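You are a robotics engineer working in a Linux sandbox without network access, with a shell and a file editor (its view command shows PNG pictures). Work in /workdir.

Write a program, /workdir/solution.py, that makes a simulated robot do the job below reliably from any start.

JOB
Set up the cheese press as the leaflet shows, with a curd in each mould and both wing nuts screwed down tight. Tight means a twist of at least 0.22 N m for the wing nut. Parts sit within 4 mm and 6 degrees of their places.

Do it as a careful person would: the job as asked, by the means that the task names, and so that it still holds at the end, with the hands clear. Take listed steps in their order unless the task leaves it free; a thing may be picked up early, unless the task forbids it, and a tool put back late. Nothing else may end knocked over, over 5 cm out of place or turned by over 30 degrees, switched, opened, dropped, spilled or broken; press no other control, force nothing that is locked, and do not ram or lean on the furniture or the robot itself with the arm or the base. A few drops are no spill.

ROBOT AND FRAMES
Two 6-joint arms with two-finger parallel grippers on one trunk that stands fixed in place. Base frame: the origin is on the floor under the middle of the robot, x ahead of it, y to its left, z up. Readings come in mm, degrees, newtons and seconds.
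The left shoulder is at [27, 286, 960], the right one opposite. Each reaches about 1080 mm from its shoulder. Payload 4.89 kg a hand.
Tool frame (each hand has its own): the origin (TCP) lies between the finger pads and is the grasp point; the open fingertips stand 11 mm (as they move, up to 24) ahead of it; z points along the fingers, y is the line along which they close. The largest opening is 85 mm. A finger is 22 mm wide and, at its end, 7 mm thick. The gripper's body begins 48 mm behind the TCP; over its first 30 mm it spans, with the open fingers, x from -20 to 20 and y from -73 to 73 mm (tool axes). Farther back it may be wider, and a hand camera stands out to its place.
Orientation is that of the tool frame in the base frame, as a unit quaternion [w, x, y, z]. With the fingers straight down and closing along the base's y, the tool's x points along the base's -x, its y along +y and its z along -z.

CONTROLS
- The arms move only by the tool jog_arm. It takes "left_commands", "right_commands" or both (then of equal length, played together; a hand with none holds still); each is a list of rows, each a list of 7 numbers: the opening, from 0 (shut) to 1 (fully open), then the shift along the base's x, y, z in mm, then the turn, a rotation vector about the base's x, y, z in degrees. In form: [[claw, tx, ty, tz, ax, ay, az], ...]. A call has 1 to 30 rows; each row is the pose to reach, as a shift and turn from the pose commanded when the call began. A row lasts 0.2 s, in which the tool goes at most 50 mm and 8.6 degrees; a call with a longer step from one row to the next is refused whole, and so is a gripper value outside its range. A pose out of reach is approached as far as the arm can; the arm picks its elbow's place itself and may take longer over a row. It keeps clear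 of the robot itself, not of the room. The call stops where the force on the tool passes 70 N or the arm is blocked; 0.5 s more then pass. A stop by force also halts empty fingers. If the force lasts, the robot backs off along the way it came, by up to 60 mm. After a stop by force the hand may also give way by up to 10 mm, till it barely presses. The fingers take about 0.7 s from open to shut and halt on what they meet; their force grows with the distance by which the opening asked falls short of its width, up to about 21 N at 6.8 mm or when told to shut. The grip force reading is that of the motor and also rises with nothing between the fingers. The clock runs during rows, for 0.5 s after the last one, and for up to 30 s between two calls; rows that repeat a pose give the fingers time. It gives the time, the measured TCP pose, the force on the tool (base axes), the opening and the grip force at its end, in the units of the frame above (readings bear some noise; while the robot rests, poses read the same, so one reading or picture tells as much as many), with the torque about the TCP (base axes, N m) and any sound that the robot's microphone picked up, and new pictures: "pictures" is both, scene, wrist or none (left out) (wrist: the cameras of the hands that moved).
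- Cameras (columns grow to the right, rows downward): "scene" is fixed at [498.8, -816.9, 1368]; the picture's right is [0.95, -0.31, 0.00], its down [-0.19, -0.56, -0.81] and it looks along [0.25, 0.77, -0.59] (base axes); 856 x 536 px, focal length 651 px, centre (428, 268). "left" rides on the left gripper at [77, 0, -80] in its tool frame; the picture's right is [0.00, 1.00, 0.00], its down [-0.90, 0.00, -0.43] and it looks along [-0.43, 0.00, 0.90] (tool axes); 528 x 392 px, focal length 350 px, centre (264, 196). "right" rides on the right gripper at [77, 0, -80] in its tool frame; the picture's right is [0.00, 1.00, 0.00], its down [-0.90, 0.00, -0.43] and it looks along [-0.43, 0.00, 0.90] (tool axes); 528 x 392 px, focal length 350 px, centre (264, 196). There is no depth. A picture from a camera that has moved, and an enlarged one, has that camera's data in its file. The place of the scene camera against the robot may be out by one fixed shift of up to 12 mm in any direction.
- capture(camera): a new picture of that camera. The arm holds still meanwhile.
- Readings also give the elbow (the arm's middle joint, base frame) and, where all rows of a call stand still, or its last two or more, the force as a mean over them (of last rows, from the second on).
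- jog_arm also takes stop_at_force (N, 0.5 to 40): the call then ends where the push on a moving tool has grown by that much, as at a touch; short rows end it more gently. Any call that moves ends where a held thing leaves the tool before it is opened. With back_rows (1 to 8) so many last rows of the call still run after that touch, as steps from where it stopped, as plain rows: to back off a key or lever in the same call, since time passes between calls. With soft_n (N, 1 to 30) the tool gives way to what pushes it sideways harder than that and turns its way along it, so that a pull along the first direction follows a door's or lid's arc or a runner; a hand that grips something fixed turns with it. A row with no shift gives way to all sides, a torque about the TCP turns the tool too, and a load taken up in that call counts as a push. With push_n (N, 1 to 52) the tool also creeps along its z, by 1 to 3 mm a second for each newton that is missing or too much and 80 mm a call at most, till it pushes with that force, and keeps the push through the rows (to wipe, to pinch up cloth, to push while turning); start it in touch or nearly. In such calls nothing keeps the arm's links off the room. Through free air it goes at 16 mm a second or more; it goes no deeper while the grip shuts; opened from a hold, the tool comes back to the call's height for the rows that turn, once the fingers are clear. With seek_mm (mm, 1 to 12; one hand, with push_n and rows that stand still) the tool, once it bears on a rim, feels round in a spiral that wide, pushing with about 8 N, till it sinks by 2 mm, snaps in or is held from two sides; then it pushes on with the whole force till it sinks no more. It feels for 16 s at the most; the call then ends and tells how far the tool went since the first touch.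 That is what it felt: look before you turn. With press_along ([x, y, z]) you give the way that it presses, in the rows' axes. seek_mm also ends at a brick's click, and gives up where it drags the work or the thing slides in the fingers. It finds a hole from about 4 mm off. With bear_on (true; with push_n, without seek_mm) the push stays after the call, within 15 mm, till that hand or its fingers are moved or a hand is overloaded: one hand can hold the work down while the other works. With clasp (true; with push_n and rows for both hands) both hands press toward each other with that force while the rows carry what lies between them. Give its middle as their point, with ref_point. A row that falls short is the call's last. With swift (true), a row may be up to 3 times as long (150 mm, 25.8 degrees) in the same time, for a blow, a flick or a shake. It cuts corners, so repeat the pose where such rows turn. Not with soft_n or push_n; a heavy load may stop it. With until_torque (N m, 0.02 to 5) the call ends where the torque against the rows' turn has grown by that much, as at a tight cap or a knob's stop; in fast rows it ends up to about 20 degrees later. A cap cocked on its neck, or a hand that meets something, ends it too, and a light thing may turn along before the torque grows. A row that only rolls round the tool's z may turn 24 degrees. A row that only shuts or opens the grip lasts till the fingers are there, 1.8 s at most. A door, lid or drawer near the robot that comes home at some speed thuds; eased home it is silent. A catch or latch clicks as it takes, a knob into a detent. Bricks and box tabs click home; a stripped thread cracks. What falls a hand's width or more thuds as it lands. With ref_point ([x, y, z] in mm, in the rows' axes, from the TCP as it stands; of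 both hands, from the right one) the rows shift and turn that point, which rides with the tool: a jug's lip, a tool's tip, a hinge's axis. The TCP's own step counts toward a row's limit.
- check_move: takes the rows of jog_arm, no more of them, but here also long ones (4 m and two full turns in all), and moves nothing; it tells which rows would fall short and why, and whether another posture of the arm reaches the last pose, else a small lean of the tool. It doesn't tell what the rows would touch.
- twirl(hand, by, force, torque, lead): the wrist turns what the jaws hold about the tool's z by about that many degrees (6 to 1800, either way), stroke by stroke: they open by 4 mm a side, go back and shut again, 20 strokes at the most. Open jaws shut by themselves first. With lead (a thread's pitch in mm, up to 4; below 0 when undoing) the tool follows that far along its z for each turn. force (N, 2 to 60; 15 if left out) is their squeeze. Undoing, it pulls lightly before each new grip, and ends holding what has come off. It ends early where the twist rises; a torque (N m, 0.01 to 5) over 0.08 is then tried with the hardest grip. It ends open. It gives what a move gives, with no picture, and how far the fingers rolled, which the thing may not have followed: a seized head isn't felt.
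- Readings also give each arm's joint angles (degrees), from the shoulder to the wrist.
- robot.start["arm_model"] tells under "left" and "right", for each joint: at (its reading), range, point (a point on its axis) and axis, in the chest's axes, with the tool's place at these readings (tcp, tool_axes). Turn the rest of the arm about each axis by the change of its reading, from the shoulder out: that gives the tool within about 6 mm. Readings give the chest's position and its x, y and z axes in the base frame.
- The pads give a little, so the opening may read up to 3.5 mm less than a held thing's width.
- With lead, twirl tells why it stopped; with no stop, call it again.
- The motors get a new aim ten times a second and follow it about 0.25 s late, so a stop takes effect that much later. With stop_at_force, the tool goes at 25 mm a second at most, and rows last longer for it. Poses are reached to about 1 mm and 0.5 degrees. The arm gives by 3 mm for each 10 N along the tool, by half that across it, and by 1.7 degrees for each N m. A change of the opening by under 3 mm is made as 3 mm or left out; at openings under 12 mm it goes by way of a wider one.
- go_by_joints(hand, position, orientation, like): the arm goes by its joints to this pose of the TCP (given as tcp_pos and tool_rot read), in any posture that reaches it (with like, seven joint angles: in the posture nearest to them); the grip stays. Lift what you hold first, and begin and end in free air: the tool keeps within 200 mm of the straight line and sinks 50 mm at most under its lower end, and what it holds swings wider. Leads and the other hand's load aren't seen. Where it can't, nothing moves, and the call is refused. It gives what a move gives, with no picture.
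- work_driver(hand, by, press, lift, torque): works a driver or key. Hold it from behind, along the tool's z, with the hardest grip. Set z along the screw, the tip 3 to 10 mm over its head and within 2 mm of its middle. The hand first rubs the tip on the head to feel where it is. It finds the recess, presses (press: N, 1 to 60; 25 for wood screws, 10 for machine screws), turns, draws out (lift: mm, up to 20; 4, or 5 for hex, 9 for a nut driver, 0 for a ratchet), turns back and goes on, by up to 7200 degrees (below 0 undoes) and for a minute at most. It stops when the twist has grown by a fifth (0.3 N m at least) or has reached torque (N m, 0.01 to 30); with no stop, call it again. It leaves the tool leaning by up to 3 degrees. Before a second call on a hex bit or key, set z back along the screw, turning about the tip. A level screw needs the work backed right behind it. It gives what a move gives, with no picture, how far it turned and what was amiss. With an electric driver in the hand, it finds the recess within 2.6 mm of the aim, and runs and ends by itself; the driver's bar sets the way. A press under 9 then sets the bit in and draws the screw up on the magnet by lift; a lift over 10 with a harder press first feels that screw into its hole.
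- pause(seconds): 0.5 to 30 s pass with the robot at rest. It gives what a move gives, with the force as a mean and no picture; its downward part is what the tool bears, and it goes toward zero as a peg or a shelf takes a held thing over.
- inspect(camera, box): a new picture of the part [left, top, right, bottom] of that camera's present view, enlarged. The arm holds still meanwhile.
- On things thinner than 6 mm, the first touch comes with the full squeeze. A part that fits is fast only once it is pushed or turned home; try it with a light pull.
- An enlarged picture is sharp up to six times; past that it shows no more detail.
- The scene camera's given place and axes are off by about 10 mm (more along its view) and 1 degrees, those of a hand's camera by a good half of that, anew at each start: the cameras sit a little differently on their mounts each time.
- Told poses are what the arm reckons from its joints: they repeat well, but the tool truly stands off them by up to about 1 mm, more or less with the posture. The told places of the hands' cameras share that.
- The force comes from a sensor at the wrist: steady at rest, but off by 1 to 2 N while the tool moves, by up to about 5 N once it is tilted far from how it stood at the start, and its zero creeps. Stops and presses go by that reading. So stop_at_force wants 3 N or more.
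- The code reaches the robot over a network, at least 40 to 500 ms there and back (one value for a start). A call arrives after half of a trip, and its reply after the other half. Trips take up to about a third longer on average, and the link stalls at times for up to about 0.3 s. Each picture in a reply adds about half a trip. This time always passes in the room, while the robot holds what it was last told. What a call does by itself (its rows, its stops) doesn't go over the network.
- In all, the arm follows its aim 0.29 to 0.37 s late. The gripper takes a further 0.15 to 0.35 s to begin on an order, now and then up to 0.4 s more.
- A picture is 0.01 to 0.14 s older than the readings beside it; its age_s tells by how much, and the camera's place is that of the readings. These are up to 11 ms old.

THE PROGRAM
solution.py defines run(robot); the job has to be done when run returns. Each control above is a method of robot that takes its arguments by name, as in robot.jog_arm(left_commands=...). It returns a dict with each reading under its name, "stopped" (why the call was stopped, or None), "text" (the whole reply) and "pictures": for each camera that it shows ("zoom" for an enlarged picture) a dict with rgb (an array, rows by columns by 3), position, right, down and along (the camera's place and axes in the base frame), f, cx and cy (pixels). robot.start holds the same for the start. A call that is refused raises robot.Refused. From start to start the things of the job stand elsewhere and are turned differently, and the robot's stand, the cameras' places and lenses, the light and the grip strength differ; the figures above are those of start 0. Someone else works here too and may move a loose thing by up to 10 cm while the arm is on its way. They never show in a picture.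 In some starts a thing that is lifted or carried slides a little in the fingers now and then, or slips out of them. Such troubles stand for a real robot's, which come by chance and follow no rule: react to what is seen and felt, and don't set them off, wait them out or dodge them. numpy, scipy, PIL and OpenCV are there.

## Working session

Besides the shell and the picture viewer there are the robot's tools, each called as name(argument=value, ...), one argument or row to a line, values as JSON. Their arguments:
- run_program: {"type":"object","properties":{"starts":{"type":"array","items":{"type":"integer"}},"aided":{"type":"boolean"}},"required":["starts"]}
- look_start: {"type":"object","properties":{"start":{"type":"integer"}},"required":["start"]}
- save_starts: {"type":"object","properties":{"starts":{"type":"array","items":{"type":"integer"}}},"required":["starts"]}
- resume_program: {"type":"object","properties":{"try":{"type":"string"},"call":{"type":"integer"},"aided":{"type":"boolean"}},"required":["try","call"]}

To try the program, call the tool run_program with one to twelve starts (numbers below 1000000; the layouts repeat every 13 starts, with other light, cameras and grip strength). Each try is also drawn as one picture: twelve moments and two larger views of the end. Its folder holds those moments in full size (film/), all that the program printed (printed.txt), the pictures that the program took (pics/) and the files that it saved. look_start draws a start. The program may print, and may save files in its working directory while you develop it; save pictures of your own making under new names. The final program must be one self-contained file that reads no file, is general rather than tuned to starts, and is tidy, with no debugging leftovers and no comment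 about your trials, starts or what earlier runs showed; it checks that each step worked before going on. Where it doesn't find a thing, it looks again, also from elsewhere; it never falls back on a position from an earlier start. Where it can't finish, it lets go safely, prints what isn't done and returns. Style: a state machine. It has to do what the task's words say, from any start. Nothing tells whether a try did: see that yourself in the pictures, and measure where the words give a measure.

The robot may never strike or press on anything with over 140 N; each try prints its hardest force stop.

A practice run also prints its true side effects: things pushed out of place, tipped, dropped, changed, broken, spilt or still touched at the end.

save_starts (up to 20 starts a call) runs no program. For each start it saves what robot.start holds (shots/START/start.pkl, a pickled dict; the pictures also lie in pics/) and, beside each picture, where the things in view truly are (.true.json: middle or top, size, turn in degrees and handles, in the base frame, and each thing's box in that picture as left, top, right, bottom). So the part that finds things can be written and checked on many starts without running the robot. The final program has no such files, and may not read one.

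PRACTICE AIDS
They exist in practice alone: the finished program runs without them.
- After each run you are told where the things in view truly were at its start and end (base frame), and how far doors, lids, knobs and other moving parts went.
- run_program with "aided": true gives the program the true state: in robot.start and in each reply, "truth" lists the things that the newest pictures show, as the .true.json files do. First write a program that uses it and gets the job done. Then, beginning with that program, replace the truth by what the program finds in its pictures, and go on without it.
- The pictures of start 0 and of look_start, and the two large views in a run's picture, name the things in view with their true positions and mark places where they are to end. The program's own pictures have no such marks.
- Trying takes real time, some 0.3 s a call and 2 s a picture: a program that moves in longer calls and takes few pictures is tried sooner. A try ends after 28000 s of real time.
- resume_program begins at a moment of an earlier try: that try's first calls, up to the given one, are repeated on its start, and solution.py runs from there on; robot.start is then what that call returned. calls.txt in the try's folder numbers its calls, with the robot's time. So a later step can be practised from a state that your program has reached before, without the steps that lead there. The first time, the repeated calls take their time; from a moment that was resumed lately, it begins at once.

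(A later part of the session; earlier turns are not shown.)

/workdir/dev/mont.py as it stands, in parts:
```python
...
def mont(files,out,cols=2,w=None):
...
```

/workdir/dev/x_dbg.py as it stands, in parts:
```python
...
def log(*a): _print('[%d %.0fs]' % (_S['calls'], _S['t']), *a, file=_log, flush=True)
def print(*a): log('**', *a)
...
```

```bash
cd /workdir/dev; cat f_plan.py g_arm.py x_dbg.py
```

```text
# ---------------------------------------------------------------- planning

LINK_RADIUS = 68.0
BACK_OFF = 45.0


class Trouble(Exception):
    """A step did not work out."""


def lean_of(tools):
    return 180 - tilt(tools)


def backed(tools, by):
    return shifted(tools, -by * tools[..., :3, 2])


def clearance(arm, tools, balls, solids):
    """For each tool pose, the least gap between the solids and the balls and links that ride with it, up to 40."""
    centres = np.concatenate([apply(tools, balls[:, :3]), arm.kinematics.solve(tools)[2]], axis=1)
    radii = np.r_[balls[:, 3], np.full(centres.shape[1] - len(balls), LINK_RADIUS)]
    out = np.full(len(tools), 40.0)
    for solid in solids:
        near = solid.distance(tools[:, :3, 3])[:, None] - np.linalg.norm(centres[:1] - tools[0, :3, 3], axis=2) - radii
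        some = near.min(0) < 40
        if some.any():
            out = np.minimum(out, np.min(solid.distance(centres[:, some]) - radii[some], axis=1))
    return out


def rate(arm, tools, others, balls, solids):
    """What it costs to have the hand at each of the tools, inf where it can't be there or at the poses in others."""
    spare = np.min([arm.kinematics.spare(t) for t in [tools] + others], axis=0)
    gap = np.where(spare > 4, 40.0, -1.0)
    for poses in [tools] + others:
        left = gap > 0
        if left.any():
            gap[left] = np.minimum(gap[left], clearance(arm, poses[left], balls, solids))
    return np.where(gap > 0, np.maximum(30 - spare, 0) / 15 + np.maximum(6 - gap, 0) / 6, np.inf)


class Grasp:
    """One way to take a thing: the tool pose, the thing's pose in the tool frame, and the fingers' openings."""

    def __init__(self, arm, tool, held, width, opening, cost, family):
        self.arm, self.tool, self.held, self.width = arm, tool, held, width
        self.opening, self.cost, self.family = opening, cost, family

    @property
    def balls(self):
        return hand_balls(self.opening, self.width)


def grasps(scene, arm, thing):
    """The cheapest feasible grasp of each family; grasps of one family differ only by the thing's symmetry."""
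    others, own, best = scene.obstacles([thing]), thing.solids(), {}
    for number, pinch in enumerate(thing.kind.pinches):
        spin, option, askew = grid(range(len(thing.kind.spins)), range(len(pinch.tools)), (0, -6, 6, -12, 12)).T
        spun, option = thing.kind.spins[spin.astype(int)], option.astype(int)
        local = spun @ pinch.tools[option]
        point = pose(position=apply(inverse(pinch.tools[option]), pinch.point))
        tools = thing.place @ local @ point @ pose(turn(askew[:, None] * X)) @ inverse(point)
        costs = pinch.costs[option] + lean_of(tools) / 25 + np.abs(askew) / 3 + np.abs(tools[:, 2, 1]) * 3
        likely = np.nonzero((lean_of(tools) < 66) & (np.abs(tools[:, 2, 1]) < 0.55))[0]
        for room, extra in ((7.0, 0.0), (3.5, 1.5)) if len(likely) else ():
            opening, some = pinch.width + 2 * room, tools[likely]
            balls, way_in = hand_balls(opening, pinch.width), [backed(some, d) for d in (15, 30, BACK_OFF)]
            total = costs[likely] + extra + rate(arm, some, way_in + [shifted(some, 40 * Z), shifted(way_in[2], 50 * Z)], balls, others)
            for k in np.argsort(total)[:np.isfinite(total).sum()]:
                family = number, option[likely[k]]
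                if (family not in best or total[k] < best[family].cost) and clearance(arm, some[k:k + 1], balls, own)[0] > 0:
                    best[family] = Grasp(arm, some[k], inverse(local[likely[k]]), pinch.width, opening, total[k], family)
    return sorted(best.values(), key=lambda grasp: grasp.cost)


def best_placing(scene, grasp, thing, goals, costs=0.0, rise=25.0, floor=-np.inf, most_lean=66.0):
    """The cheapest of the goals for a held thing, as cost and tool pose; the fingertips stay above floor."""
    tools = goals @ inverse(grasp.held)
    lowest = apply(tools, grasp.balls[:, :3])[..., 2].min(1)
    tools = shifted(tools, np.outer(np.maximum(floor - lowest, 0), Z))
    likely = lean_of(tools) < most_lean
    if not likely.any():
        return np.inf, None
    tools, costs = tools[likely], np.broadcast_to(costs, len(goals))[likely]
    ways = [shifted(tools, h * Z) for h in (rise / 2, rise + 5)] + [backed(tools, d) for d in (20, BACK_OFF)]
    total = costs + lean_of(tools) / 20 + rate(grasp.arm, tools, ways, grasp.balls, scene.obstacles([thing]))
    return total.min(), tools[np.argmin(total)]


def free_spots(scene, arms, thing, reserved):
    """A few places on the board with room round them, with their costs."""
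    kind = thing.kind
    xs, ys = (np.arange(-half, half + 1, 15.0) for half in BOARD_HALF - min(kind.radius, 40) - 12)
    spots = apply(scene.board.place, grid(xs, ys, [BOARD_THICKNESS]))
    room = np.min([solid.distance(spots + h * Z) for h in (5, 25)
                   for solid in scene.solids([thing]) + scene.board.solids() + reserved], axis=0) - kind.radius
    reach = np.min([arm.kinematics.spare(arm.facing(spots + 100 * Z)) for arm in arms], axis=0)
    costs = np.maximum(70 - room, 0) / 15 + np.linalg.norm(spots - thing.middle, axis=1) / 150 + np.maximum(60 - reach, 0) / 20
    costs[(room < 12) | (reach < 0)] = np.inf
    chosen = []
    while len(chosen) < 6 and np.isfinite(costs.min()):
        chosen.append((spots[np.argmin(costs)], costs.min()))
        costs[np.linalg.norm(spots - chosen[-1][0], axis=1) < 40] = np.inf
    return chosen


def best_setting_down(scene, grasp, thing, spots):
    """Where to put a held thing on the board: upright or nearly so if that can be done, else lying."""
    kind, closing = thing.kind, unit(grasp.held[1, :3] * (1, 1, 0))
    pitches = [(0 * X, 0.0)] + [(s * p * closing, p / 8) for p in (8, 16, 24) for s in (-1, 1) if kind.lying or p < 10]
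    pitches += [(s * lean * (closing if kind.round else X), 12.0) for lean, roll in kind.lying[:1] for s in (-1, 1)]
    goals, costs = [], []
    for pitch, pitch_cost in pitches:
        rotations = turn(np.arange(0.0, 360, 20)[:, None] * Z) @ turn(pitch)
        lift = -np.min(kind.hull @ rotations[0, 2])
        for spot, spot_cost in spots:
            goals.append(pose(rotations, spot + lift * Z - (rotations @ kind.middle) * (1, 1, 0)))
            costs.append(spot_cost + pitch_cost + rotations[:, :, 2] @ unit(spot - grasp.arm.kinematics.root))
    if not goals:
        return np.inf, None
    return best_placing(scene, grasp, thing, np.concatenate(goals), np.concatenate(costs))


def route(scene, arm, goal, balls, leave_out=(), step=35.0):
    """Tool poses that lead to goal, rising no higher than what lies on the way demands."""
    line = np.concatenate([arm.tool[None], arm.kinematics.between(arm.tool, goal, 20)])
    lifts = np.arange(0.0, max(scene.table + 380 - line[:, 2, 3].min(), 60), 15)
    ladder = shifted(np.repeat(line[:, None], len(lifts), 1), lifts[:, None] * Z).reshape(-1, 4, 4)
    for _ in range(3):
        short = np.maximum(3 - arm.kinematics.spare(ladder), 0) * (ladder[:, 0, 3] > 500)
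        ladder = shifted(ladder, -short[:, None] * unit((ladder[:, :3, 3] - arm.kinematics.root) * (1, 1, 0)))
    tight = clearance(arm, ladder, balls, scene.obstacles(leave_out)).reshape(len(line), -1) < 8
    needed = np.where(tight.any(1), len(lifts) - np.argmax(tight[:, ::-1], axis=1), 0)
    if needed.max() == len(lifts):
        raise Trouble("no way to get the hand there")
    heights = ndimage.maximum_filter1d(np.where(needed > 0, line[:, 2, 3] + lifts[needed], 0), 3, mode="nearest")
    heights = np.minimum(np.maximum.accumulate(heights), np.maximum.accumulate(heights[::-1])[::-1])
    rungs = np.clip(np.ceil((heights - line[:, 2, 3] - 0.01) / 15), 0, len(lifts) - 1).astype(int)
    ladder = ladder.reshape(len(line), -1, 4, 4)
    corners = [ladder[0, :rungs[0]], ladder[np.arange(len(line)), rungs], ladder[-1, :rungs[-1]][::-1], goal[None]]
    return thinned(arm, np.concatenate(corners), step)


def thinned(arm, poses, step):
    """The same way in rows that the arm accepts: short steps are merged where it runs straight, long ones split."""
    rows, last = [], poses[0]
    for k in range(1, len(poses)):
        ahead = poses[min(k + 1, len(poses) - 1)]
        legs = poses[k, :3, 3] - last[:3, 3], ahead[:3, 3] - poses[k, :3, 3]
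        swing = np.linalg.norm(turn_vector(ahead[:3, :3] @ last[:3, :3].T))
        if k == len(poses) - 1 or np.linalg.norm(sum(legs)) > step or swing > 7.5 or unit(legs[0]) @ unit(legs[1]) < 0.9:
            rows.append(arm.kinematics.between(last, poses[k], step, 8.0))
            last = poses[k]
    return np.concatenate(rows)


def viewpoint(scene, arm, target, distance, unlike=()):
    """A tool pose from which the camera sees the target, from another side than the directions in unlike."""
    yaw, lean, extra = grid(np.arange(0, 360, 20), (0, 10, 20, 30), (0, 50, 100)).T
    outward = unit((target - arm.kinematics.root) * (1, 1, 0))
    tools = hand_pose((0, 0, 0), yaw, lean[:, None] * np.cross(outward, Z))
    sight = tools[:, :3, :3] @ MOUNT[:3, 2]
    tools = shifted(tools, target - apply(tools, MOUNT[:3, 3]) - (distance + extra[:, None]) * sight)
    balls = hand_balls(85) + (0, 0, 0, 15)
    swing = np.abs(arm.kinematics.solve(tools)[1] - arm.kinematics.solve(arm.tool)[1])
    costs = rate(arm, tools, [], balls, scene.obstacles()) + lean / 30 + extra / 50 + swing / 120
    for other in unlike:
        costs += np.maximum(45 - np.degrees(np.arccos(np.clip(sight @ other, -1, 1))), 0) / 6
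    for k in np.argsort(costs)[:min(np.isfinite(costs).sum(), 30)]:
        front = target - 45 * sight[k]
        costs[k] += 4 * hidden(front[None], apply(tools[k], MOUNT[:3, 3]), scene.solids(), 5.0)[0]
    return costs.min(), tools[np.argmin(costs)]


def base_sites(scene, post_arm, pocket_arm):
    """Poses for the base, its present one first, and for each the cost: inf where the arms can't work on it."""
    x, y, yaw = grid(np.arange(-160, 161, 10), np.arange(-120, 61, 10), np.arange(-60, 61, 15)).T
    places = scene.board.place @ pose(turn(yaw[:, None] * Z), np.c_[x, y, np.full(len(x), BOARD_THICKNESS)])
    base = scene.all(BASE)[0]
    places = np.concatenate([base.place[None], places])
    reach = lambda arm, x, z: np.min([arm.kinematics.spare(arm.facing(apply(places, (k * x, 0, z)))) for k in (-1, 1)], axis=0)
    posts, pockets = reach(post_arm, POST_X, POST_TOP + 50), reach(pocket_arm, POCKET_X, 150)
    corners = apply(inverse(scene.board.place) @ places, grid(BASE_HALF[0] * np.array([-1, 1]), BASE_HALF[1] * np.array([-1, 1]), [0]))
    overhang = np.maximum(np.abs(corners[..., :2]) - BOARD_HALF, 0).max((1, 2))
    costs = np.maximum(40 - posts, 0) / 10 + np.maximum(25 - pockets, 0) / 15 + overhang / 10 + apart(places, base.place) / 150
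    return places, np.where((posts > 8) & (pockets > -25) & (overhang < 35), costs, np.inf)


def gaps_to_base(places, points):
    """For each pose of the base, the least level gap between its slab and the points."""
    beyond = np.abs(apply(inverse(places), points)[..., :2]) - BASE_HALF
    return np.linalg.norm(np.maximum(beyond, 0), axis=2).min(1)


# ---------------------------------------------------------------- an arm

FULL_OPENING = 85.0


class Arm:
    """One arm with its gripper and camera."""

    def __init__(self, robot, side):
        self.robot, self.side, self.sign = robot, side, 1 if side == "left" else -1
        self.kinematics, self.camera = Kinematics(robot.start, side), Camera()
        self.home = hand_pose(self.kinematics.root + (360, self.sign * 10, 130))
        self.asked = FULL_OPENING
        self.lens = robot.start["pictures"][side]
        self.note(robot.start)

    def note(self, reply):
        w, x, y, z = reply[self.side + "_tool_rot"]
        self.tool = pose(Rotation.from_quat([x, y, z, w]).as_matrix(), reply[self.side + "_tcp_pos"])
        self.width = reply[self.side + "_width"]
        self.force, self.torque = np.array(reply[self.side + "_ft_force"]), np.array(reply[self.side + "_wrist_torque"])

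    def facing(self, points):
        """Upright tool poses at the points, with the wrist in the middle of its range."""
        return hand_pose(points, heading(points - self.kinematics.root))

    def play(self, poses, **options):
        """Moves through the poses. Returns why that ended early, or None."""
        for first in range(0, len(poses), 30):
            part = poses[first:first + 30]
            rows = np.c_[np.full(len(part), self.asked / FULL_OPENING), part[:, :3, 3] - self.tool[:3, 3],
                         turn_vector(part[:, :3, :3] @ self.tool[:3, :3].T)]
            reply = self.robot.jog_arm(**{self.side + "_commands": rows.round(3).tolist()}, **options)
            self.note(reply)
            if reply["stopped"]:
                return reply["stopped"]
        return None

    @property
    def parked(self):
        return self.miss(self.home) < 20

    def miss(self, goal):
        """How far the tool is from a pose, a degree counting as 2 mm."""
        return np.linalg.norm(np.r_[goal[:3, 3] - self.tool[:3, 3], 2 * turn_vector(goal[:3, :3] @ self.tool[:3, :3].T)])

    def follow(self, poses):
        """Moves through free air and makes sure that the tool arrives."""
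        goal = poses[-1]
        stopped = self.play(np.concatenate([poses, goal[None]]))
        if not stopped and self.miss(goal) > 2.5:
            stopped = self.play(self.kinematics.between(self.tool, goal, 10))
        if stopped or self.miss(goal) > 8:
            raise Trouble(f"the {self.side} hand did not arrive ({stopped})")

    def move(self, goal, step=15.0):
        self.follow(self.kinematics.between(self.tool, goal, step))

    def feel(self, goal, force, slow=5.0):
        """Moves straight to goal, the last stretch slowly, until it meets that force. Returns the way left, or None."""
        way = goal[:3, 3] - self.tool[:3, 3]
        near = shifted(goal, -unit(way) * min(slow, np.linalg.norm(way)))
        poses = np.concatenate([self.kinematics.between(self.tool, near, 4.5), self.kinematics.between(near, goal, 1.2)])
        if self.play(poses, stop_at_force=force):
            return float((goal[:3, 3] - self.tool[:3, 3]) @ unit(way))
        return None

    def roll(self, angle, rate, sink=0.0, **options):
        """Turns the upright hand about its own axis, clockwise from above, sinking as it goes."""
        count = int(np.ceil(abs(angle) / rate))
        share = np.arange(1, count + 1)[:, None] / max(count, 1)
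        return self.play(shifted(self.tool @ pose(turn(share * angle * Z)), -share * sink * Z), **options) if count else None

    def set_fingers(self, opening):
        self.asked = float(np.clip(opening, 0, FULL_OPENING))
        self.play(self.tool[None])

    def look(self):
        return View(self.robot.capture(camera=self.side)["pictures"][self.side], self.camera, self.width)

    def zoom(self, points, border=12.0):
        """An enlarged picture that holds the points."""
        local = apply(inverse(self.tool @ MOUNT @ self.camera.fix), points)
        depth, middle = np.maximum(local[:, 2:], 20), np.array([self.lens["cx"], self.lens["cy"]])
        pixels, pad = middle + self.lens["f"] * local[:, :2] / depth, self.lens["f"] * border / depth
        low, high = np.clip((pixels - pad).min(0), 0, 2 * middle - 60), np.clip((pixels + pad).max(0), 60, 2 * middle)
        box = np.r_[low, np.maximum(high, low + 40)]
        reply = self.robot.inspect(camera=self.side, box=[int(round(v)) for v in box])
        return View(reply["pictures"]["zoom"], self.camera, self.width)


# ---- development only
import pickle, time, traceback, os
np.set_printoptions(precision=1, suppress=True, linewidth=200)
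_log = open('log.txt', 'w'); _print = print; _S = dict(n=0, calls=0, t=0, truth=[], job=None)
def log(*a): _print('[%d %.0fs]' % (_S['calls'], _S['t']), *a, file=_log, flush=True)
def print(*a): log('**', *a)
def _draw(view, shape, place, tag, blockers=()):
    im = view.rgb.copy()
    for u in view.outline(shape, place, blockers)[1]: cv2.circle(im, tuple(np.round(u * 16).astype(int)), 16, (255, 0, 255), -1, cv2.LINE_AA, 4)
    _S['n'] += 1; os.makedirs('ov', exist_ok=True); cv2.putText(im, '%d %s' % (_S['n'], tag), (4, 14), 0, .5, (0, 255, 0))
    cv2.imwrite('ov/%03d.jpg' % _S['n'], im[..., ::-1]); return _S['n']
_KN = {'base': 'press base', 'pan': 'pan', 'mould': 'mould', 'curd': 'curd', 'follower': 'follower', 'wooden bar': 'wooden', 'spring': 'spring', 'red bar': 'red', 'wing nut': 'nut', 'leaflet': 'leaflet'}
def _err(thing):
    T = [t for t in _S['truth'] if _KN.get(thing.kind.name, '?') in t['name']]
    if not T: return ''
    t = min(T, key=lambda t: np.linalg.norm(t['centre'] - thing.middle)); return 'ERR %s tilt %s' % (thing.middle - t['centre'], t['tilt'])
class _Robot:
    def __init__(s, r): s.r = r; s.start = r.start; s.Refused = r.Refused
    def __getattr__(s, k):
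        def f(**kw):
            out = getattr(s.r, k)(**kw); _S['calls'] += 1; _S['t'] = out.get('t', _S['t'])
            if out.get('truth'): _S['truth'] = out['truth']
            extra = [l[:160] for l in out['text'].split('\n') if ('sound' in l or 'heard' in l or 'microphone' in l)]
            if out.get('stopped') or extra:
                h = 'left' if 'left_commands' in kw else 'right'
                log('   stop:', str(out['stopped'])[:110], out.get(h + '_ft_force'), extra or '')
            return out
        return f
_refine = Scene.refine
def refine(self, kind, guess, views, reaches, slack, leave_out=(), axes=np.eye(3)):
    out = _refine(self, kind, guess, views, reaches, slack, leave_out, axes)
    if leave_out and (reaches[-1] < 1 or out.score < .45):
        n = _draw(views[-1], kind.shape, out.place, '%s %.2f' % (kind.name, out.score), self.solids(leave_out))
        log('   fit#%d' % n, kind.name, '%.2f' % out.score, 'moved', out.middle - apply(guess, kind.middle), 'tilt %.1f' % tilt(out.place), _err(out))
    return out
Scene.refine = refine
_mh = Job.measure_held
def measure_held(self, view):
    old = self.grasp.held
    try: _mh(self, view)
    finally:
        k = self.thing.kind; place = view.tool @ self.grasp.held; f = fit(k.shape, place, [view], (.01,) * 6, (.6,))
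        n = _draw(view, k.shape, place, 'held %.2f' % f.support)
        log('   held#%d' % n, k.name, '%.2f' % f.support, 'w', self.grasp.arm.width, 'd', apply(self.grasp.held, k.middle) - apply(old, k.middle), turn_vector(self.grasp.held[:3, :3] @ old[:3, :3].T), _err(self.thing))
Job.measure_held = measure_held
_search = Scene.search
def search(self, kind, views, wanted, margin=130, near=None):
    out = _search(self, kind, views, wanted, margin, near)
    log('   search', kind.name, wanted, [('%.2f' % t.score, t.middle.round().tolist(), round(float(tilt(t.place)))) for t in out], 'rest %.2f' % self.rest)
    return out
Scene.search = search
_feel = Arm.feel
def feel(self, goal, force, slow=5.0):
    out = _feel(self, goal, force, slow); log('   feel left', None if out is None else round(out, 1), self.force); return out
Arm.feel = feel
def _state(name):
    f = getattr(Job, name)
    def g(self, *a):
        if name == 'choose':
            r, S = self.robot, [x.robot for x in self.arms]
            self.robot = None
            for x in self.arms: x.robot = None
            self.sight = None
            class P(pickle.Pickler):
                def persistent_id(s, o):
                    if isinstance(o, Kind): return [k for k, v in globals().items() if v is o][0]
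                def reducer_override(s, o):
                    if type(o).__name__ in ('Job', 'Arm', 'Scene', 'Thing', 'Seat', 'Camera', 'Kinematics', 'Grasp'): return (dict, ({'__cls': type(o).__name__},), None, None, iter(o.__dict__.items()))
                    return NotImplemented
            os.makedirs('st', exist_ok=True); P(open('st/%d.pkl' % (_S['calls']), 'wb')).dump(self)
            self.robot = r
            for x in self.arms: x.robot = r
        else: log(name.upper(), self.thing.kind.name if self.thing else '', self.thing.middle if self.thing else '')
        return f(self, *a)
    setattr(Job, name, g)
for _n in ('survey', 'seek', 'choose', 'locate', 'take', 'carry', 'set_aside', 'set_down', 'check_set_down', 'fit_in', 'check_fitted', 'screw_down', 'recover', 'finish'): _state(_n)
_pg = Job.plan_grasp
def plan_grasp(self):
    g = _pg(self); log('   grasp', g.arm.side, 'lean %.0f cost %.1f' % (lean_of(g.tool), g.cost), g.tool[:3, 3], g.width, g.opening); return g
Job.plan_grasp = plan_grasp
def run(robot):
    t0 = time.time(); r = _Robot(robot)
    try:
        if RESUME:
            class U(pickle.Unpickler):
                def persistent_load(s, k): return globals()[k]
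            done = {}
            def back(o):
                if isinstance(o, list): return [back(x) for x in o]
                if isinstance(o, dict) and '__cls' in o:
                    if id(o) not in done:
                        done[id(o)] = x = object.__new__(globals()[o['__cls']]); x.__dict__.update({k: back(v) for k, v in o.items() if k != '__cls'})
                    return done[id(o)]
                return o
            job = back(U(open('/workdir/runs/%s/st/%d.pkl' % RESUME, 'rb')).load()); job.robot = r; _S['calls'] = RESUME[1]
            for a in job.arms: a.robot = r
            job.survey = job.choose
        else: job = Job(r)
        job.run()
        _print('placed', sum(bool(s.thing) for s in job.seats), 'troubles', job.troubles, 'handlings', job.handlings, 'real %.0f' % (time.time() - t0))
    except Exception:
        log(traceback.format_exc()); _print(traceback.format_exc()[-700:])
```

```bash
cd /workdir; sed -n 138,158p runs/010_start0/calls.txt | cut -c1-400; cat runs/010_start0/log.txt | cut -c1-170 | sed -n '688,800p'
```

```text
138 261.0 s jog_arm
139 264.3 s jog_arm
140 265.6 s jog_arm
141 267.3 s jog_arm
142 267.4 s inspect
143 270.4 s jog_arm
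144 270.5 s capture
145 270.7 s inspect
146 273.9 s jog_arm
147 274.0 s inspect
148 277.6 s jog_arm
149 278.9 s jog_arm
150 280.8 s jog_arm
151 280.9 s inspect
152 287.3 s jog_arm
153 287.4 s capture
154 287.6 s inspect
155 288.8 s jog_arm
156 290.2 s jog_arm
157 291.5 s jog_arm
158 291.6 s capture
[686 1081s]    fit#285 wooden bar 0.95 moved [-0.  -0.2  0.2] tilt 0.0 ERR [-0.6  0.  -0.4] tilt 0
[686 1081s] TAKE wooden bar [ 825.4 -352.   757.6]
[686 1081s]    grasp right lean 0 cost 0.0 [ 826.1 -376.   773.7] 36 50.0
[688 1085s]    fit#286 wooden bar 0.95 moved [0.4 0.  0.4] tilt 0.2 ERR [-0.2  0.1 -0. ] tilt 0
[688 1085s]    fit#287 wooden bar 0.93 moved [ 0.1  0.  -0.2] tilt 0.0 ERR [-0.5  0.1 -0.6] tilt 0
[689 1089s]    feel left None [-0.7 -0.8 -0.1]
[691 1093s] CARRY wooden bar [ 825.5 -351.9  757.4]
[692 1093s]    held#288 wooden bar 0.97 w 35.9 d [ 0.6 -0.1 -0.8] [-0.   0.1  0.2] ERR [-0.2  0.  -0.4] tilt 0
[693 1098s] FIT_IN wooden bar [ 825.8 -352.   782.6]
[694 1098s]    fit#289 base 0.26 moved [0.4 0.1 0. ] tilt 0.5 ERR [-0.3  0.  -0.6] tilt 0
[695 1098s]    held#290 wooden bar 0.96 w 35.9 d [ 0.  -0.  -0.1] [-0.  -0.1  0. ] ERR [-0.5 -0.3 -0.6] tilt 0
[697 1106s]    stop: stopped in row 24 (right hand): the force on the tool changed by as much as was asked; the commanded pose now  [0.2, -0.5, 0.5] 
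[697 1106s]    feel left 2.6 [ 0.2 -0.5  0.5]
[699 1109s] CHECK_FITTED wooden bar [753.3 -99.1 867.4]
[700 1109s]    fit#291 wooden bar 0.95 moved [ 0.   0.3 -0.2] tilt 1.1 ERR [0.3 0.2 0.2] tilt 0
[700 1109s] ** The wooden bar is in, 0.3 mm off.
[700 1109s] LOCATE spring [ 701.6 -287.7  756.4]
[703 1111s]    fit#292 spring 0.72 moved [-0.1 -0.7 -0. ] tilt 0.0 ERR [-0.4 -0.4 -0.6] tilt 0
[703 1111s] TAKE spring [ 701.6 -288.4  756.4]
[703 1111s]    grasp right lean 0 cost 0.0 [ 701.6 -288.4  777.4] 19.4 33.4
[705 1115s]    fit#293 spring 0.75 moved [-0.1  0.7  0.1] tilt 0.2 ERR [-0.5  0.3 -0.5] tilt 0
[705 1115s]    fit#294 spring 0.72 moved [ 0.2  0.5 -0. ] tilt 0.0 ERR [-0.2  0.1 -0.6] tilt 0
[706 1118s]    feel left None [-1.  -0.5  0.1]
[708 1122s] CARRY spring [ 701.8 -287.9  756.4]
[709 1122s]    held#295 spring 0.80 w 19.2 d [ 1.4 -0.1 -1.4] [-0.   0.9  0. ] ERR [-0.9 -1.5  0.9] tilt 0
[710 1128s] FIT_IN spring [ 702.1 -289.5  782.9]
[711 1128s]    fit#296 base 0.82 moved [ 0.7  0.3 -0. ] tilt 0.5 ERR [ 0.   0.2 -0.6] tilt 0
[712 1128s]    held#297 spring 0.73 w 19.2 d [ 0.1 -0.1 -0.1] [ 0.  -0.4 -0. ] ERR [-1.1 -0.2  0.7] tilt 1
[714 1131s]    stop: stopped in row 4 (right hand): the force on the tool changed by as much as was asked; the commanded pose now l [-1.0, -0.2, -0.6] 
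[714 1131s]    feel left 63.9 [-1.  -0.2 -0.6]
[714 1131s] ** The spring stuck 63.9 mm over its seat.
[716 1132s]    fit#298 base 0.80 moved [-0.1  0.3 -0. ] tilt 0.5 ERR [-0.1  0.5 -0.6] tilt 0
[717 1132s]    held#299 spring 0.76 w 19.2 d [ 0.4  0.  -0.6] [-0.1  0.3  0. ] ERR [-2.3 -0.1  1.2] tilt 0
[719 1138s]    feel left None [-0.4 -0.5  2. ]
[721 1142s] CHECK_FITTED spring [789.3 -15.8 888.7]
[722 1142s]    fit#300 spring 0.77 moved [-0.4 -1.6  0.4] tilt 1.4 ERR [-2.1  0.5  0.1] tilt 0
[722 1142s] ** The spring is in, 1.7 mm off.
[722 1142s] LOCATE spring [ 949.4 -279.9  756.4]
[725 1144s]    fit#301 spring 0.57 moved [-0.1 -0.1  0. ] tilt 0.0 ERR [-0.7  0.  -0.5] tilt 0
[725 1144s] TAKE spring [ 949.3 -280.   756.5]
[725 1144s]    grasp right lean 10 cost 0.4 [ 947.4 -281.9  777.2] 19.4 33.4
[727 1148s]    fit#302 spring 0.72 moved [ 0.1 -0.2  0.1] tilt 0.5 ERR [-0.6 -0.2 -0.5] tilt 0
[727 1148s]    fit#303 spring 0.66 moved [ 0.  -0.2  0.1] tilt 0.0 ERR [-0.7 -0.2 -0.5] tilt 0
[728 1152s]    feel left None [-0.7 -0.8 -0.9]
[730 1156s] CARRY spring [ 949.3 -280.2  756.5]
[731 1156s]    held#304 spring 0.72 w 20.0 d [ 1.  -0.1 -0.4] [-0.1  1.4  0. ] ERR [-1.8 -1.1 -0.5] tilt 0
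[732 1161s] FIT_IN spring [ 948.2 -281.1  781.5]
[733 1161s]    fit#305 base 0.83 moved [ 0.3 -0.1 -0. ] tilt 0.5 ERR [ 0.2  0.4 -0.6] tilt 0
[734 1161s]    held#306 spring 0.79 w 20.0 d [ 0.5 -0.1 -0.9] [-0.  -0.5  0. ] ERR [-1.5  0.3  0.2] tilt 2
[736 1164s]    stop: stopped in row 4 (right hand): the force on the tool changed by as much as was asked; the commanded pose now l [-0.9, -1.0, -1.0] 
[736 1164s]    feel left 64.6 [-0.9 -1.  -1. ]
[736 1164s] ** The spring stuck 64.6 mm over its seat.
[738 1165s]    fit#307 base 0.85 moved [ 0. -0.  0.] tilt 0.5 ERR [-0.8  0.3 -0.6] tilt 0
[739 1165s]    held#308 spring 0.79 w 20.0 d [ 0.5 -0.  -0.8] [-0.  1.  0.] ERR [-2.3  0.1  1.4] tilt 1
[741 1168s]    stop: stopped in row 3 (right hand): the force on the tool changed by as much as was asked; the commanded pose now l [-0.9, -1.5, -1.0] 
[741 1168s]    feel left 65.0 [-0.9 -1.5 -1. ]
[741 1168s] ** The spring stuck 65.0 mm over its seat.
[743 1169s]    fit#309 base 0.82 moved [ 0.1 -0.1  0. ] tilt 0.5 ERR [-0.7  0.2 -0.6] tilt 0
[744 1169s]    held#310 spring 0.83 w 19.5 d [ 0.6  0.  -0.5] [ 0.1 -1.6 -0. ] ERR [-3.4 -0.1  1.6] tilt 1
[746 1172s]    stop: stopped in row 3 (right hand): the force on the tool changed by as much as was asked; the commanded pose now l [-1.2, -1.2, -1.3] 
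[746 1172s]    feel left 65.5 [-1.2 -1.2 -1.3]
[746 1172s] ** The spring stuck 65.5 mm over its seat.
[747 1173s] SET_ASIDE spring [ 718.6 -181.1  955.6]
[747 1173s] SET_DOWN spring [ 718.6 -181.1  955.6]
[749 1179s]    stop: stopped in row 6 (right hand): the force on the tool changed by as much as was asked; the commanded pose now l [-0.8, -1.2, 0.0] 
[749 1179s]    feel left 10.8 [-0.8 -1.2  0. ]
[751 1182s] CHECK_SET_DOWN spring [ 674.5 -278.4  755.8]
[753 1184s]    fit#311 spring 0.75 moved [1.7 1.1 0. ] tilt 1.0 ERR [ 0.2 -0.3 -1.2] tilt 0
[753 1184s] LOCATE spring [ 676.2 -277.3  755.8]
[755 1185s]    fit#312 wing nut 0.42 moved [ 1.1  2.  -0. ] tilt 89.4 ERR [ 1.7 -1.4 -0.5] tilt 90
[755 1185s]    fit#313 wing nut 0.35 moved [0.3 1.2 0. ] tilt 91.5 ERR [-2.8 -1.1 -0.4] tilt 90
[756 1185s]    fit#314 spring 0.70 moved [ 0.2 -0.3 -0. ] tilt 1.0 ERR [ 0.4 -0.6 -1.3] tilt 0
[756 1185s] TAKE spring [ 676.4 -277.6  755.7]
[756 1185s]    grasp right lean 1 cost 0.0 [ 676.4 -277.6  776.7] 19.4 33.4
[758 1191s]    fit#315 spring 0.77 moved [-0.3  0.5  0.1] tilt 1.0 ERR [ 0.1 -0.2 -1.2] tilt 0
[758 1191s]    fit#316 spring 0.74 moved [-0.2 -0.  -0.1] tilt 1.0 ERR [ 0.2 -0.7 -1.3] tilt 0
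[759 1195s]    feel left None [-0.6  0.  -1.3]
[761 1198s] CARRY spring [ 676.2 -277.7  755.7]
[762 1198s]    held#317 spring 0.71 w 19.5 d [-0.7  0.1  0.9] [ 0.1 -0.3  0. ] ERR [-0.3  0.1 -2.3] tilt 0
[764 1208s] FIT_IN spring [ 675.7 -276.9  779.7]
[765 1208s]    fit#318 base 0.67 moved [ 0.4  0.6 -0. ] tilt 0.5 ERR [-0.2  0.8 -0.6] tilt 0
[766 1208s]    held#319 spring 0.74 w 19.5 d [-0.2  0.1  0.4] [-0.  -0.3 -0. ] ERR [-0.4 -0.4 -3.6] tilt 1
[768 1214s]    feel left None [-1.  -0.2  1.1]
[770 1217s] CHECK_FITTED spring [ 719.5 -181.3  888.7]
[771 1217s]    fit#320 spring 0.81 moved [0.7 1.3 0.1] tilt 1.2 ERR [ 0.2 -0.  -0.2] tilt 0
[771 1217s] ** The spring is in, 1.5 mm off.
[771 1217s] LOCATE red bar [ 905.4 -349.3  756.2]
[774 1220s]    fit#321 red bar 0.91 moved [ 0.1 -0.   0. ] tilt 0.0 ERR [-0.5 -0.3 -0.7] tilt 0
[774 1220s] TAKE red bar [ 905.5 -349.3  756.3]
[774 1220s]    grasp right lean 0 cost 0.0 [ 904.7 -325.4  773.3] 26 40.0
[776 1223s]    fit#322 red bar 0.94 moved [ 0.  -0.2  0.3] tilt 0.3 ERR [-0.5 -0.5 -0.5] tilt 0
[776 1223s]    fit#323 red bar 0.93 moved [ 0.  -0.1  0.1] tilt 0.0 ERR [-0.5 -0.4 -0.7] tilt 0
[777 1227s]    feel left None [-0.5 -0.4 -0.4]
[779 1230s] CARRY red bar [ 905.5 -349.4  756.3]
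[780 1230s]    held#324 red bar 0.92 w 26.0 d [ 0.1 -0.1 -0. ] [-0.   0.7  0.2] ERR [-0.1 -0.4 -0.8] tilt 0
[781 1237s] FIT_IN red bar [ 905.9 -349.4  781.2]
[782 1237s]    fit#325 base 0.69 moved [-0.4 -0.8 -0. ] tilt 0.5 ERR [-0.6  0.  -0.6] tilt 0
[783 1237s]    held#326 red bar 0.88 w 26.0 d [-0.3 -0.   0.2] [-0.  -0.2  0. ] ERR [ 0.2 -0.4 -0.6] tilt 0
[785 1242s]    feel left None [-1.  -1.4  3.2]
[787 1245s] CHECK_FITTED red bar [754.4 -99.  910.4]
[788 1245s]    fit#327 red bar 0.88 moved [ 0.3 -0.5 -0.3] tilt 1.1 ERR [-0.3 -0.5  0.1] tilt 0
[788 1245s] ** The red bar is in, 0.7 mm off.
[788 1245s] LOCATE wing nut [ 752.9 -380.2  750.6]
[793 1253s]    fit#328 wing nut 0.54 moved [2.7 2.  0. ] tilt 89.8 ERR [-0.5 -0.2 -0.4] tilt 90
[793 1253s] TAKE wing nut [ 755.5 -378.2  750.6]
[793 1253s]    grasp right lean 20 cost 3.3 [ 748.9 -368.6  768.8] 42 56.0
[795 1258s]    fit#329 wing nut 0.44 moved [-0.6 -0.2  0.1] tilt 89.4 ERR [-1.  -0.4 -0.3] tilt 90
[795 1258s]    fit#330 wing nut 0.82 moved [ 0.  -0.  -0.3] tilt 90.1 ERR [-0.5 -0.2 -0.7] tilt 90
[796 1261s]    feel left None [-0.8 -1.1  0.4]
[799 1267s] ** Trouble: the fingers did not shut on the wing nut
[799 1267s] RECOVER wing nut [ 755.5 -378.2  750.3]
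```

View /workdir/runs/010_start0/film.png

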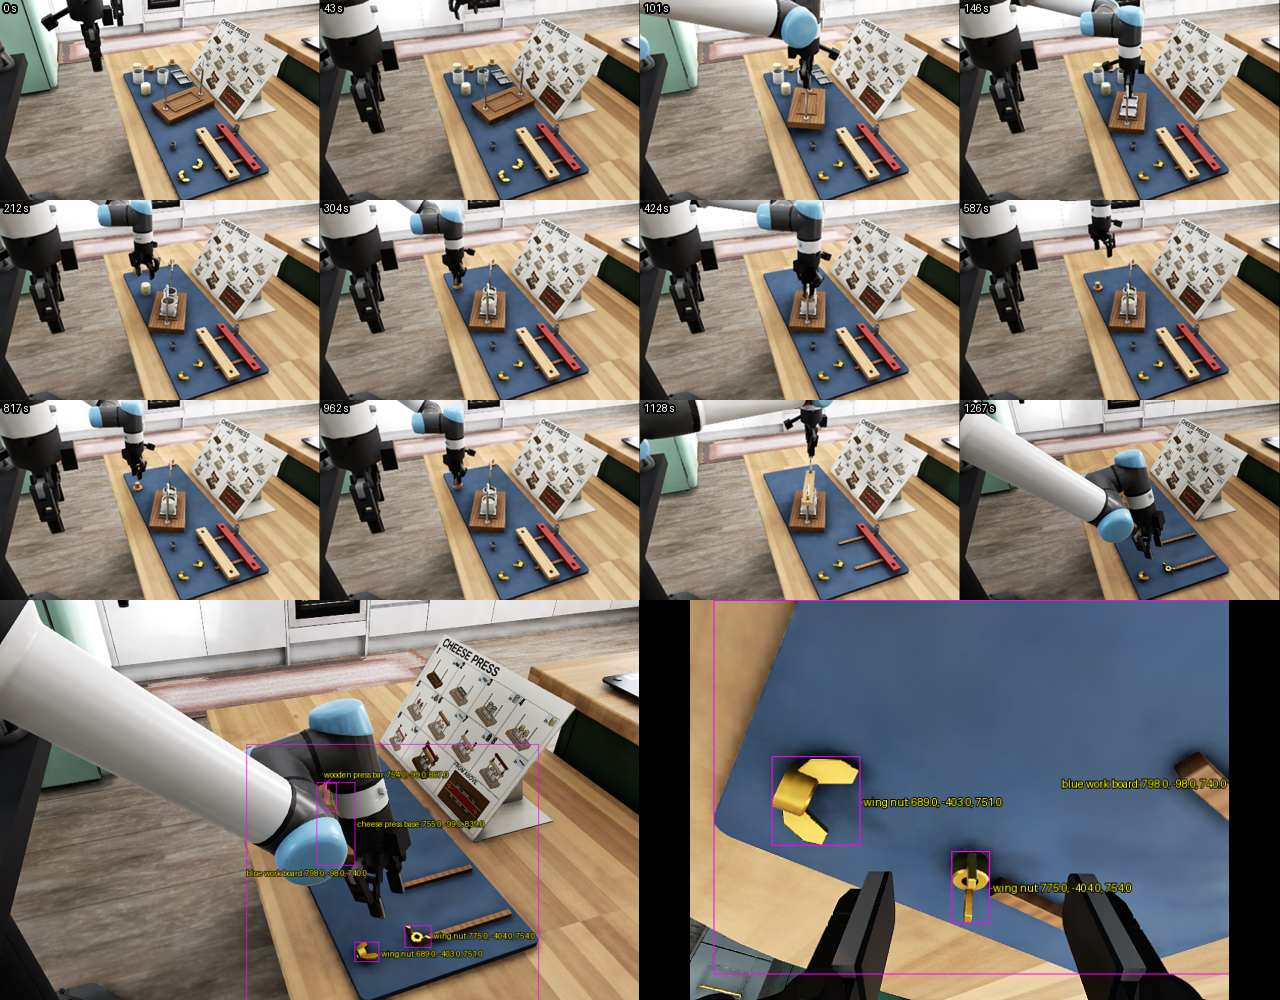

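```bash
cd /workdir/dev; python - <<'E'
s=open('x_dbg.py').read()
s=s.replace("""            if out.get('truth'): _S['truth'] = out['truth']
""","""            if out.get('truth'): _S['truth'] = out['truth']
            if _S['calls'] > OPT.get('stop', 1e9): raise KeyError('stop')
            if OPT.get('watch') and k == 'jog_arm':
                T = s.r.capture(camera='scene').get('truth', [])
                h = 'left' if 'left_commands' in kw else 'right'
                log('   watch', out[h + '_tcp_pos'], [(t['name'][-8:], np.array(t['centre']), t.get('turn')) for t in T if OPT['watch'] in t['name']])
                if OPT.get('rows'): log(np.array(kw[h + '_commands']))
""")
open('x_dbg.py','w').write(s)
E
cat > build.sh <<'E'
#!/bin/bash
# build.sh [final | "opt dict" [run call]]
cd /workdir/dev
cat a_geom.py b_shape.py c_kind.py d_view.py e_scene.py f_plan.py g_arm.py h_job.py > ../solution.py
if [ "$1" != final ]; then cat x_dbg.py >> ../solution.py; echo "OPT=dict($1)" >> ../solution.py
 if [ -n "$2" ]; then echo "RESUME=('$2',$3)" >> ../solution.py; else echo "RESUME=None" >> ../solution.py; fi; fi
E
./build.sh "stop=153,watch='base',rows=1" 010_start0 142; ls ../runs/010_start0/st | sort -n | tr '\n' ' '
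```

```text
34.pkl 53.pkl 72.pkl 89.pkl 106.pkl 124.pkl 142.pkl 173.pkl 205.pkl 236.pkl 267.pkl 298.pkl 330.pkl 362.pkl 394.pkl 425.pkl 456.pkl 487.pkl 518.pkl 551.pkl 583.pkl 615.pkl 646.pkl 664.pkl 682.pkl 700.pkl 722.pkl 753.pkl 771.pkl 788.pkl 
```

resume_program(
  try="010_start0",
  call=142,
  aided=true,
)

```text
start 0: the program ran to its end; ended at 289 s after 18 calls; force stops 0; side effects: cp follower0 is still touched; picture: runs/011_start0/film.png
truly, at the start (base frame, mm): cheese press base middle [823.0, -83.0, 839.0], turned -164.0 degrees; whey pan middle [896.0, 125.0, 750.0], turned -88.0 degrees; cheese mould middle [696.0, 168.0, 771.0], turned 144.0 degrees; fresh curd middle [703.0, 61.0, 766.0], turned 173.0 degrees; press follower middle [780.0, 248.0, 761.0], turned 16.0 degrees; press spring middle [702.0, -288.0, 757.0], turned 72.0 degrees; cheese mould middle [806.0, 131.0, 771.0], turned 131.0 degrees; fresh curd middle [710.0, 252.0, 766.0], turned 100.0 degrees; press follower middle [906.0, 273.0, 761.0], turned 161.0 degrees; press spring middle [950.0, -280.0, 757.0], turned 129.0 degrees; wooden press bar middle [826.0, -352.0, 758.0], turned -88.0 degrees; red top bar middle [906.0, -349.0, 757.0], turned -88.0 degrees; wing nut middle [690.0, -407.0, 751.0], turned 97.0 degrees; wing nut middle [753.0, -380.0, 751.0], turned -142.0 degrees; blue work board middle [798.0, -98.0, 740.0], turned -88.0 degrees
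truly, at the end (base frame, mm): cheese press base middle [755.0, -97.0, 839.0], turned -113.0 degrees; whey pan middle [755.0, -98.0, 778.0], turned -113.0 degrees; cheese mould middle [767.0, -69.0, 803.0], turned 30.0 degrees; fresh curd middle [743.0, -126.0, 798.0], turned 60.0 degrees; press follower middle [739.0, -136.0, 860.0], turned -54.0 degrees; press spring middle [702.0, -288.0, 757.0], turned 72.0 degrees; cheese mould middle [743.0, -127.0, 803.0], turned 92.0 degrees; fresh curd middle [767.0, -70.0, 798.0], turned -103.0 degrees; press spring middle [950.0, -280.0, 757.0], turned 129.0 degrees; wooden press bar middle [826.0, -352.0, 758.0], turned -88.0 degrees; red top bar middle [906.0, -349.0, 757.0], turned -88.0 degrees; wing nut middle [689.0, -403.0, 751.0], turned 97.0 degrees; wing nut middle [756.0, -378.0, 751.0], turned -142.0 degrees; blue work board middle [798.0, -98.0, 740.0], turned -88.0 degrees; cheese press leaflet middle [1080.0, -8.0, 863.0], turned -88.0 degrees
    state = state()
  File "solution.py", line 1905, in g
    return f(self, *a)
  File "solution.py", line 1743, in fit_in
    tool = self.aim()
  File "solution.py", line 1726, in aim
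    view = self.look_at_held(apply(goal, MOULD.hull))
  File "solution.py", line 1656, in look_at_held
    view = arm.zoom(np.vstack([apply(arm.tool @ self.grasp.held, self.thing.kind.hull), also]), 15)
  File "solution.py", line 1324, in zoom
    reply = self.robot.inspect(camera=self.side, box=[int(round(v)) for v in box])
  File "solution.py", line 1848, in f
    if _S['calls'] > OPT.get('stop', 1e9): raise KeyError('stop')
                                           ^^^^^^^^^^^^^^^^^^^^^^
KeyError: 'stop'
```

```bash
cd /workdir; grep -v "^  " runs/011_start0/log.txt | cut -c1-150 | head -150; ls runs/011_start0/pics
```

```text
[142 0s] LOCATE follower [779.6 247.6 760.7]
[143 270s]    watch [749.4, 273.1, 923.8] [('ess base', array([755., -97., 839.]), None)]
[143 270s] [[  1.   -1.8  39.1   1.3   0.   -0.    3.3]
 [  1.   -3.5  78.1   2.7   0.   -0.1   6.7]
 [  1.   -5.3 117.2   4.    0.   -0.1  10. ]
 [  1.   -7.1 156.3   5.3   0.   -0.2  13.4]
 [  1.   -8.9 195.4   6.7   0.   -0.2  16.7]
 [  1.  -10.6 234.4   8.    0.   -0.3  20. ]
 [  1.  -12.4 273.5   9.3   0.   -0.3  23.4]
 [  1.  -14.2 312.6  10.7  -0.   -0.3  26.7]
 [  1.  -16.  351.6  12.   -0.   -0.4  30.1]
 [  1.  -16.  351.6  12.   -0.   -0.4  30.1]
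 [  1.  -16.  351.6  12.   -0.   -0.4  30.1]]
[145 270s]    fit#1 follower 0.80 moved [-0.   0.1  0.1] tilt 0.0 ERR [-0.4 -0.3 -0.2] tilt 0
[145 270s] TAKE follower [779.6 247.7 760.8]
[145 270s]    grasp left lean 0 cost 0.0 [779.6 247.7 786.4] 22 36.0
[146 274s]    watch [779.6, 247.2, 831.5] [('ess base', array([755., -97., 839.]), None)]
[146 274s] [[  0.4   5.   -4.2 -15.4   0.    0.1   6.7]
 [  0.4  10.1  -8.5 -30.8   0.1   0.1  13.3]
 [  0.4  15.1 -12.7 -46.2   0.1   0.1  20. ]
 [  0.4  20.1 -17.  -61.6   0.1   0.2  26.7]
 [  0.4  25.2 -21.2 -77.    0.2   0.2  33.3]
 [  0.4  30.2 -25.4 -92.4   0.2   0.2  40. ]
 [  0.4  30.2 -25.4 -92.4   0.2   0.2  40. ]
 [  0.4  30.2 -25.4 -92.4   0.2   0.2  40. ]]
[147 274s]    fit#2 follower 0.87 moved [ 0.2 -0.3  0.2] tilt 0.4 ERR [-0.2 -0.6 -0.1] tilt 0
[147 274s]    fit#3 follower 0.81 moved [ 0.2 -0.2 -0.2] tilt 0.0 ERR [-0.2 -0.5 -0.4] tilt 0
[148 278s]    watch [780.0, 247.2, 786.8] [('ess base', array([755., -97., 839.]), None)]
[148 278s] [[  0.4   0.    0.   -4.5   0.   -0.   -0. ]
 [  0.4   0.    0.1  -8.9   0.   -0.1  -0. ]
 [  0.4   0.1   0.1 -13.4   0.   -0.1  -0. ]
 [  0.4   0.1   0.1 -17.9   0.1  -0.2  -0. ]
 [  0.4   0.1   0.1 -22.4   0.1  -0.2  -0. ]
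 [  0.4   0.1   0.2 -26.8   0.1  -0.2  -0. ]
 [  0.4   0.1   0.2 -31.3   0.1  -0.3  -0. ]
 [  0.4   0.1   0.2 -35.8   0.1  -0.3  -0. ]
 [  0.4   0.2   0.2 -40.3   0.1  -0.4  -0. ]
 [  0.4   0.2   0.2 -41.3   0.1  -0.4  -0. ]
 [  0.4   0.2   0.3 -42.3   0.1  -0.4  -0. ]
 [  0.4   0.2   0.3 -43.3   0.1  -0.4  -0. ]
 [  0.4   0.2   0.3 -44.3   0.1  -0.4  -0. ]
 [  0.4   0.2   0.3 -45.3   0.1  -0.4  -0. ]]
[148 278s]    feel left None [-0.3 -0.2 -0.4]
[149 280s]    watch [779.9, 247.2, 786.8] [('ess base', array([755., -97., 839.]), None)]
[149 280s] [[0. 0. 0. 0. 0. 0. 0.]]
[150 282s]    watch [779.4, 247.2, 811.5] [('ess base', array([755., -97., 839.]), None)]
[150 282s] [[ 0.  0.  0.  5.  0. -0.  0.]
 [ 0.  0.  0. 10.  0. -0.  0.]
 [ 0.  0.  0. 15.  0. -0.  0.]
 [ 0.  0.  0. 20.  0. -0.  0.]
 [ 0.  0.  0. 25.  0. -0.  0.]
 [ 0.  0.  0. 25.  0. -0.  0.]]
[150 282s] CARRY follower [779.8 247.5 760.6]
[151 282s]    held#4 follower 0.84 w 21.6 d [-0.1 -0.   0.9] [ 0.1  0.2 -0. ] ERR [-0.4  0.1 -1.2] tilt 0
[152 288s]    watch [738.6, -136.0, 885.5] [('ess base', array([755., -97., 839.]), None)]
[152 288s] [[   0.    -2.1  -19.2    3.7   -0.     0.    -3.5]
 [   0.    -4.1  -38.4    7.4   -0.     0.    -7. ]
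 [   0.    -6.2  -57.6   11.1   -0.     0.   -10.5]
 [   0.    -8.3  -76.7   14.8   -0.     0.1  -14. ]
 [   0.   -10.3  -95.9   18.5   -0.     0.1  -17.5]
 [   0.   -12.4 -115.1   22.2   -0.     0.1  -21. ]
 [   0.   -14.5 -134.3   25.9   -0.     0.1  -24.5]
 [   0.   -16.5 -153.5   29.6   -0.1    0.1  -28. ]
 [   0.   -18.6 -172.7   33.3   -0.1    0.1  -31.5]
 [   0.   -20.7 -191.8   37.    -0.1    0.1  -35. ]
 [   0.   -21.7 -201.4   53.8   -0.1    0.1  -36.8]
 [   0.   -22.7 -211.    70.7   -0.1    0.1  -38.5]
 [   0.   -24.8 -230.2   74.4   -0.1    0.1  -42. ]
 [   0.   -25.5 -236.6   90.6   -0.1    0.1  -43.2]
 [   0.   -26.2 -243.   106.9   -0.1    0.1  -44.3]
 [   0.   -26.9 -249.4  123.1   -0.1    0.1  -45.5]
 [   0.   -27.9 -259.   132.4   -0.1    0.1  -47.3]
 [   0.   -28.9 -268.6  141.8   -0.1    0.1  -49. ]
 [   0.   -31.  -287.8  130.5   -0.1    0.1  -52.5]
 [   0.   -33.1 -306.9  134.2   -0.1    0.1  -56. ]
 [   0.   -35.1 -326.1  122.9   -0.1    0.1  -59.5]
 [   0.   -36.2 -335.7  109.7   -0.1    0.1  -61.3]
 [   0.   -37.2 -345.3   96.6   -0.1    0.1  -63. ]
 [   0.   -39.3 -364.5  100.3   -0.1    0.1  -66.5]
 [   0.   -41.4 -383.7   89.    -0.1    0.1  -70. ]
 [   0.   -41.4 -383.7   74.    -0.1    0.1  -70. ]
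 [   0.   -41.4 -383.7   74.    -0.1    0.1  -70. ]
 [   0.   -41.4 -383.7   74.    -0.1    0.1  -70. ]]
[152 288s] FIT_IN follower [779.6 247.1 784.8]
[153 288s]    fit#5 base 0.45 moved [-1.4  1.   0. ] tilt 0.5 ERR [-4.7 -9.3 -0.7] tilt 0
[154 288s] Traceback (most recent call last):
KeyError: 'stop'

170_zoom.json
170_zoom.png
172_scene.json
172_scene.png
173_left.json
173_left.png
174_zoom.json
174_zoom.png
176_scene.json
176_scene.png
177_zoom.json
177_zoom.png
179_scene.json
179_scene.png
181_scene.json
181_scene.png
183_scene.json
183_scene.png
184_zoom.json
184_zoom.png
186_scene.json
186_scene.png
187_left.json
187_left.png
188_zoom.json
188_zoom.png
```

```bash
cd /workdir/dev; cat mont.py; python -c "
from mont import mont
mont(['../runs/010_start0/ov/%03d.jpg'%n for n in (297,299,306,310,319,329)],'/tmp/m.png',3,560)"; python - <<'E'
import json
print(open('/workdir/runs/011_start0/pics/184_zoom.json').read())
E
```

```text
import sys
from PIL import Image, ImageDraw
def mont(files,out,cols=2,w=None):
    ims=[Image.open(f).convert('RGB') if isinstance(f,str) else Image.fromarray(f) for f in files]
    if w: ims=[i.resize((w,int(i.height*w/i.width)),Image.LANCZOS) for i in ims]
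    W=max(i.width for i in ims);H=max(i.height for i in ims)
    M=Image.new('RGB',(W*cols,H*((len(ims)+cols-1)//cols)))
    for k,i in enumerate(ims):
        if isinstance(files[k],str): ImageDraw.Draw(i).text((3,3),files[k].split('/')[-1],fill=(255,0,255))
        M.paste(i,(k%cols*W,k//cols*H))
    M.save(out)
if __name__=='__main__':
    mont(sys.argv[4:],sys.argv[1],int(sys.argv[2]),int(sys.argv[3]) or None)
{"position": [701.9, 246.7, 890.9], "right": [-0.0001, 1.0, 0.004], "down": [0.9005, -0.0016, 0.435], "along": [0.435, 0.0036, -0.9005], "f": 618.9, "cx": 242.8, "cy": 104.2, "age_s": 0.031}
```

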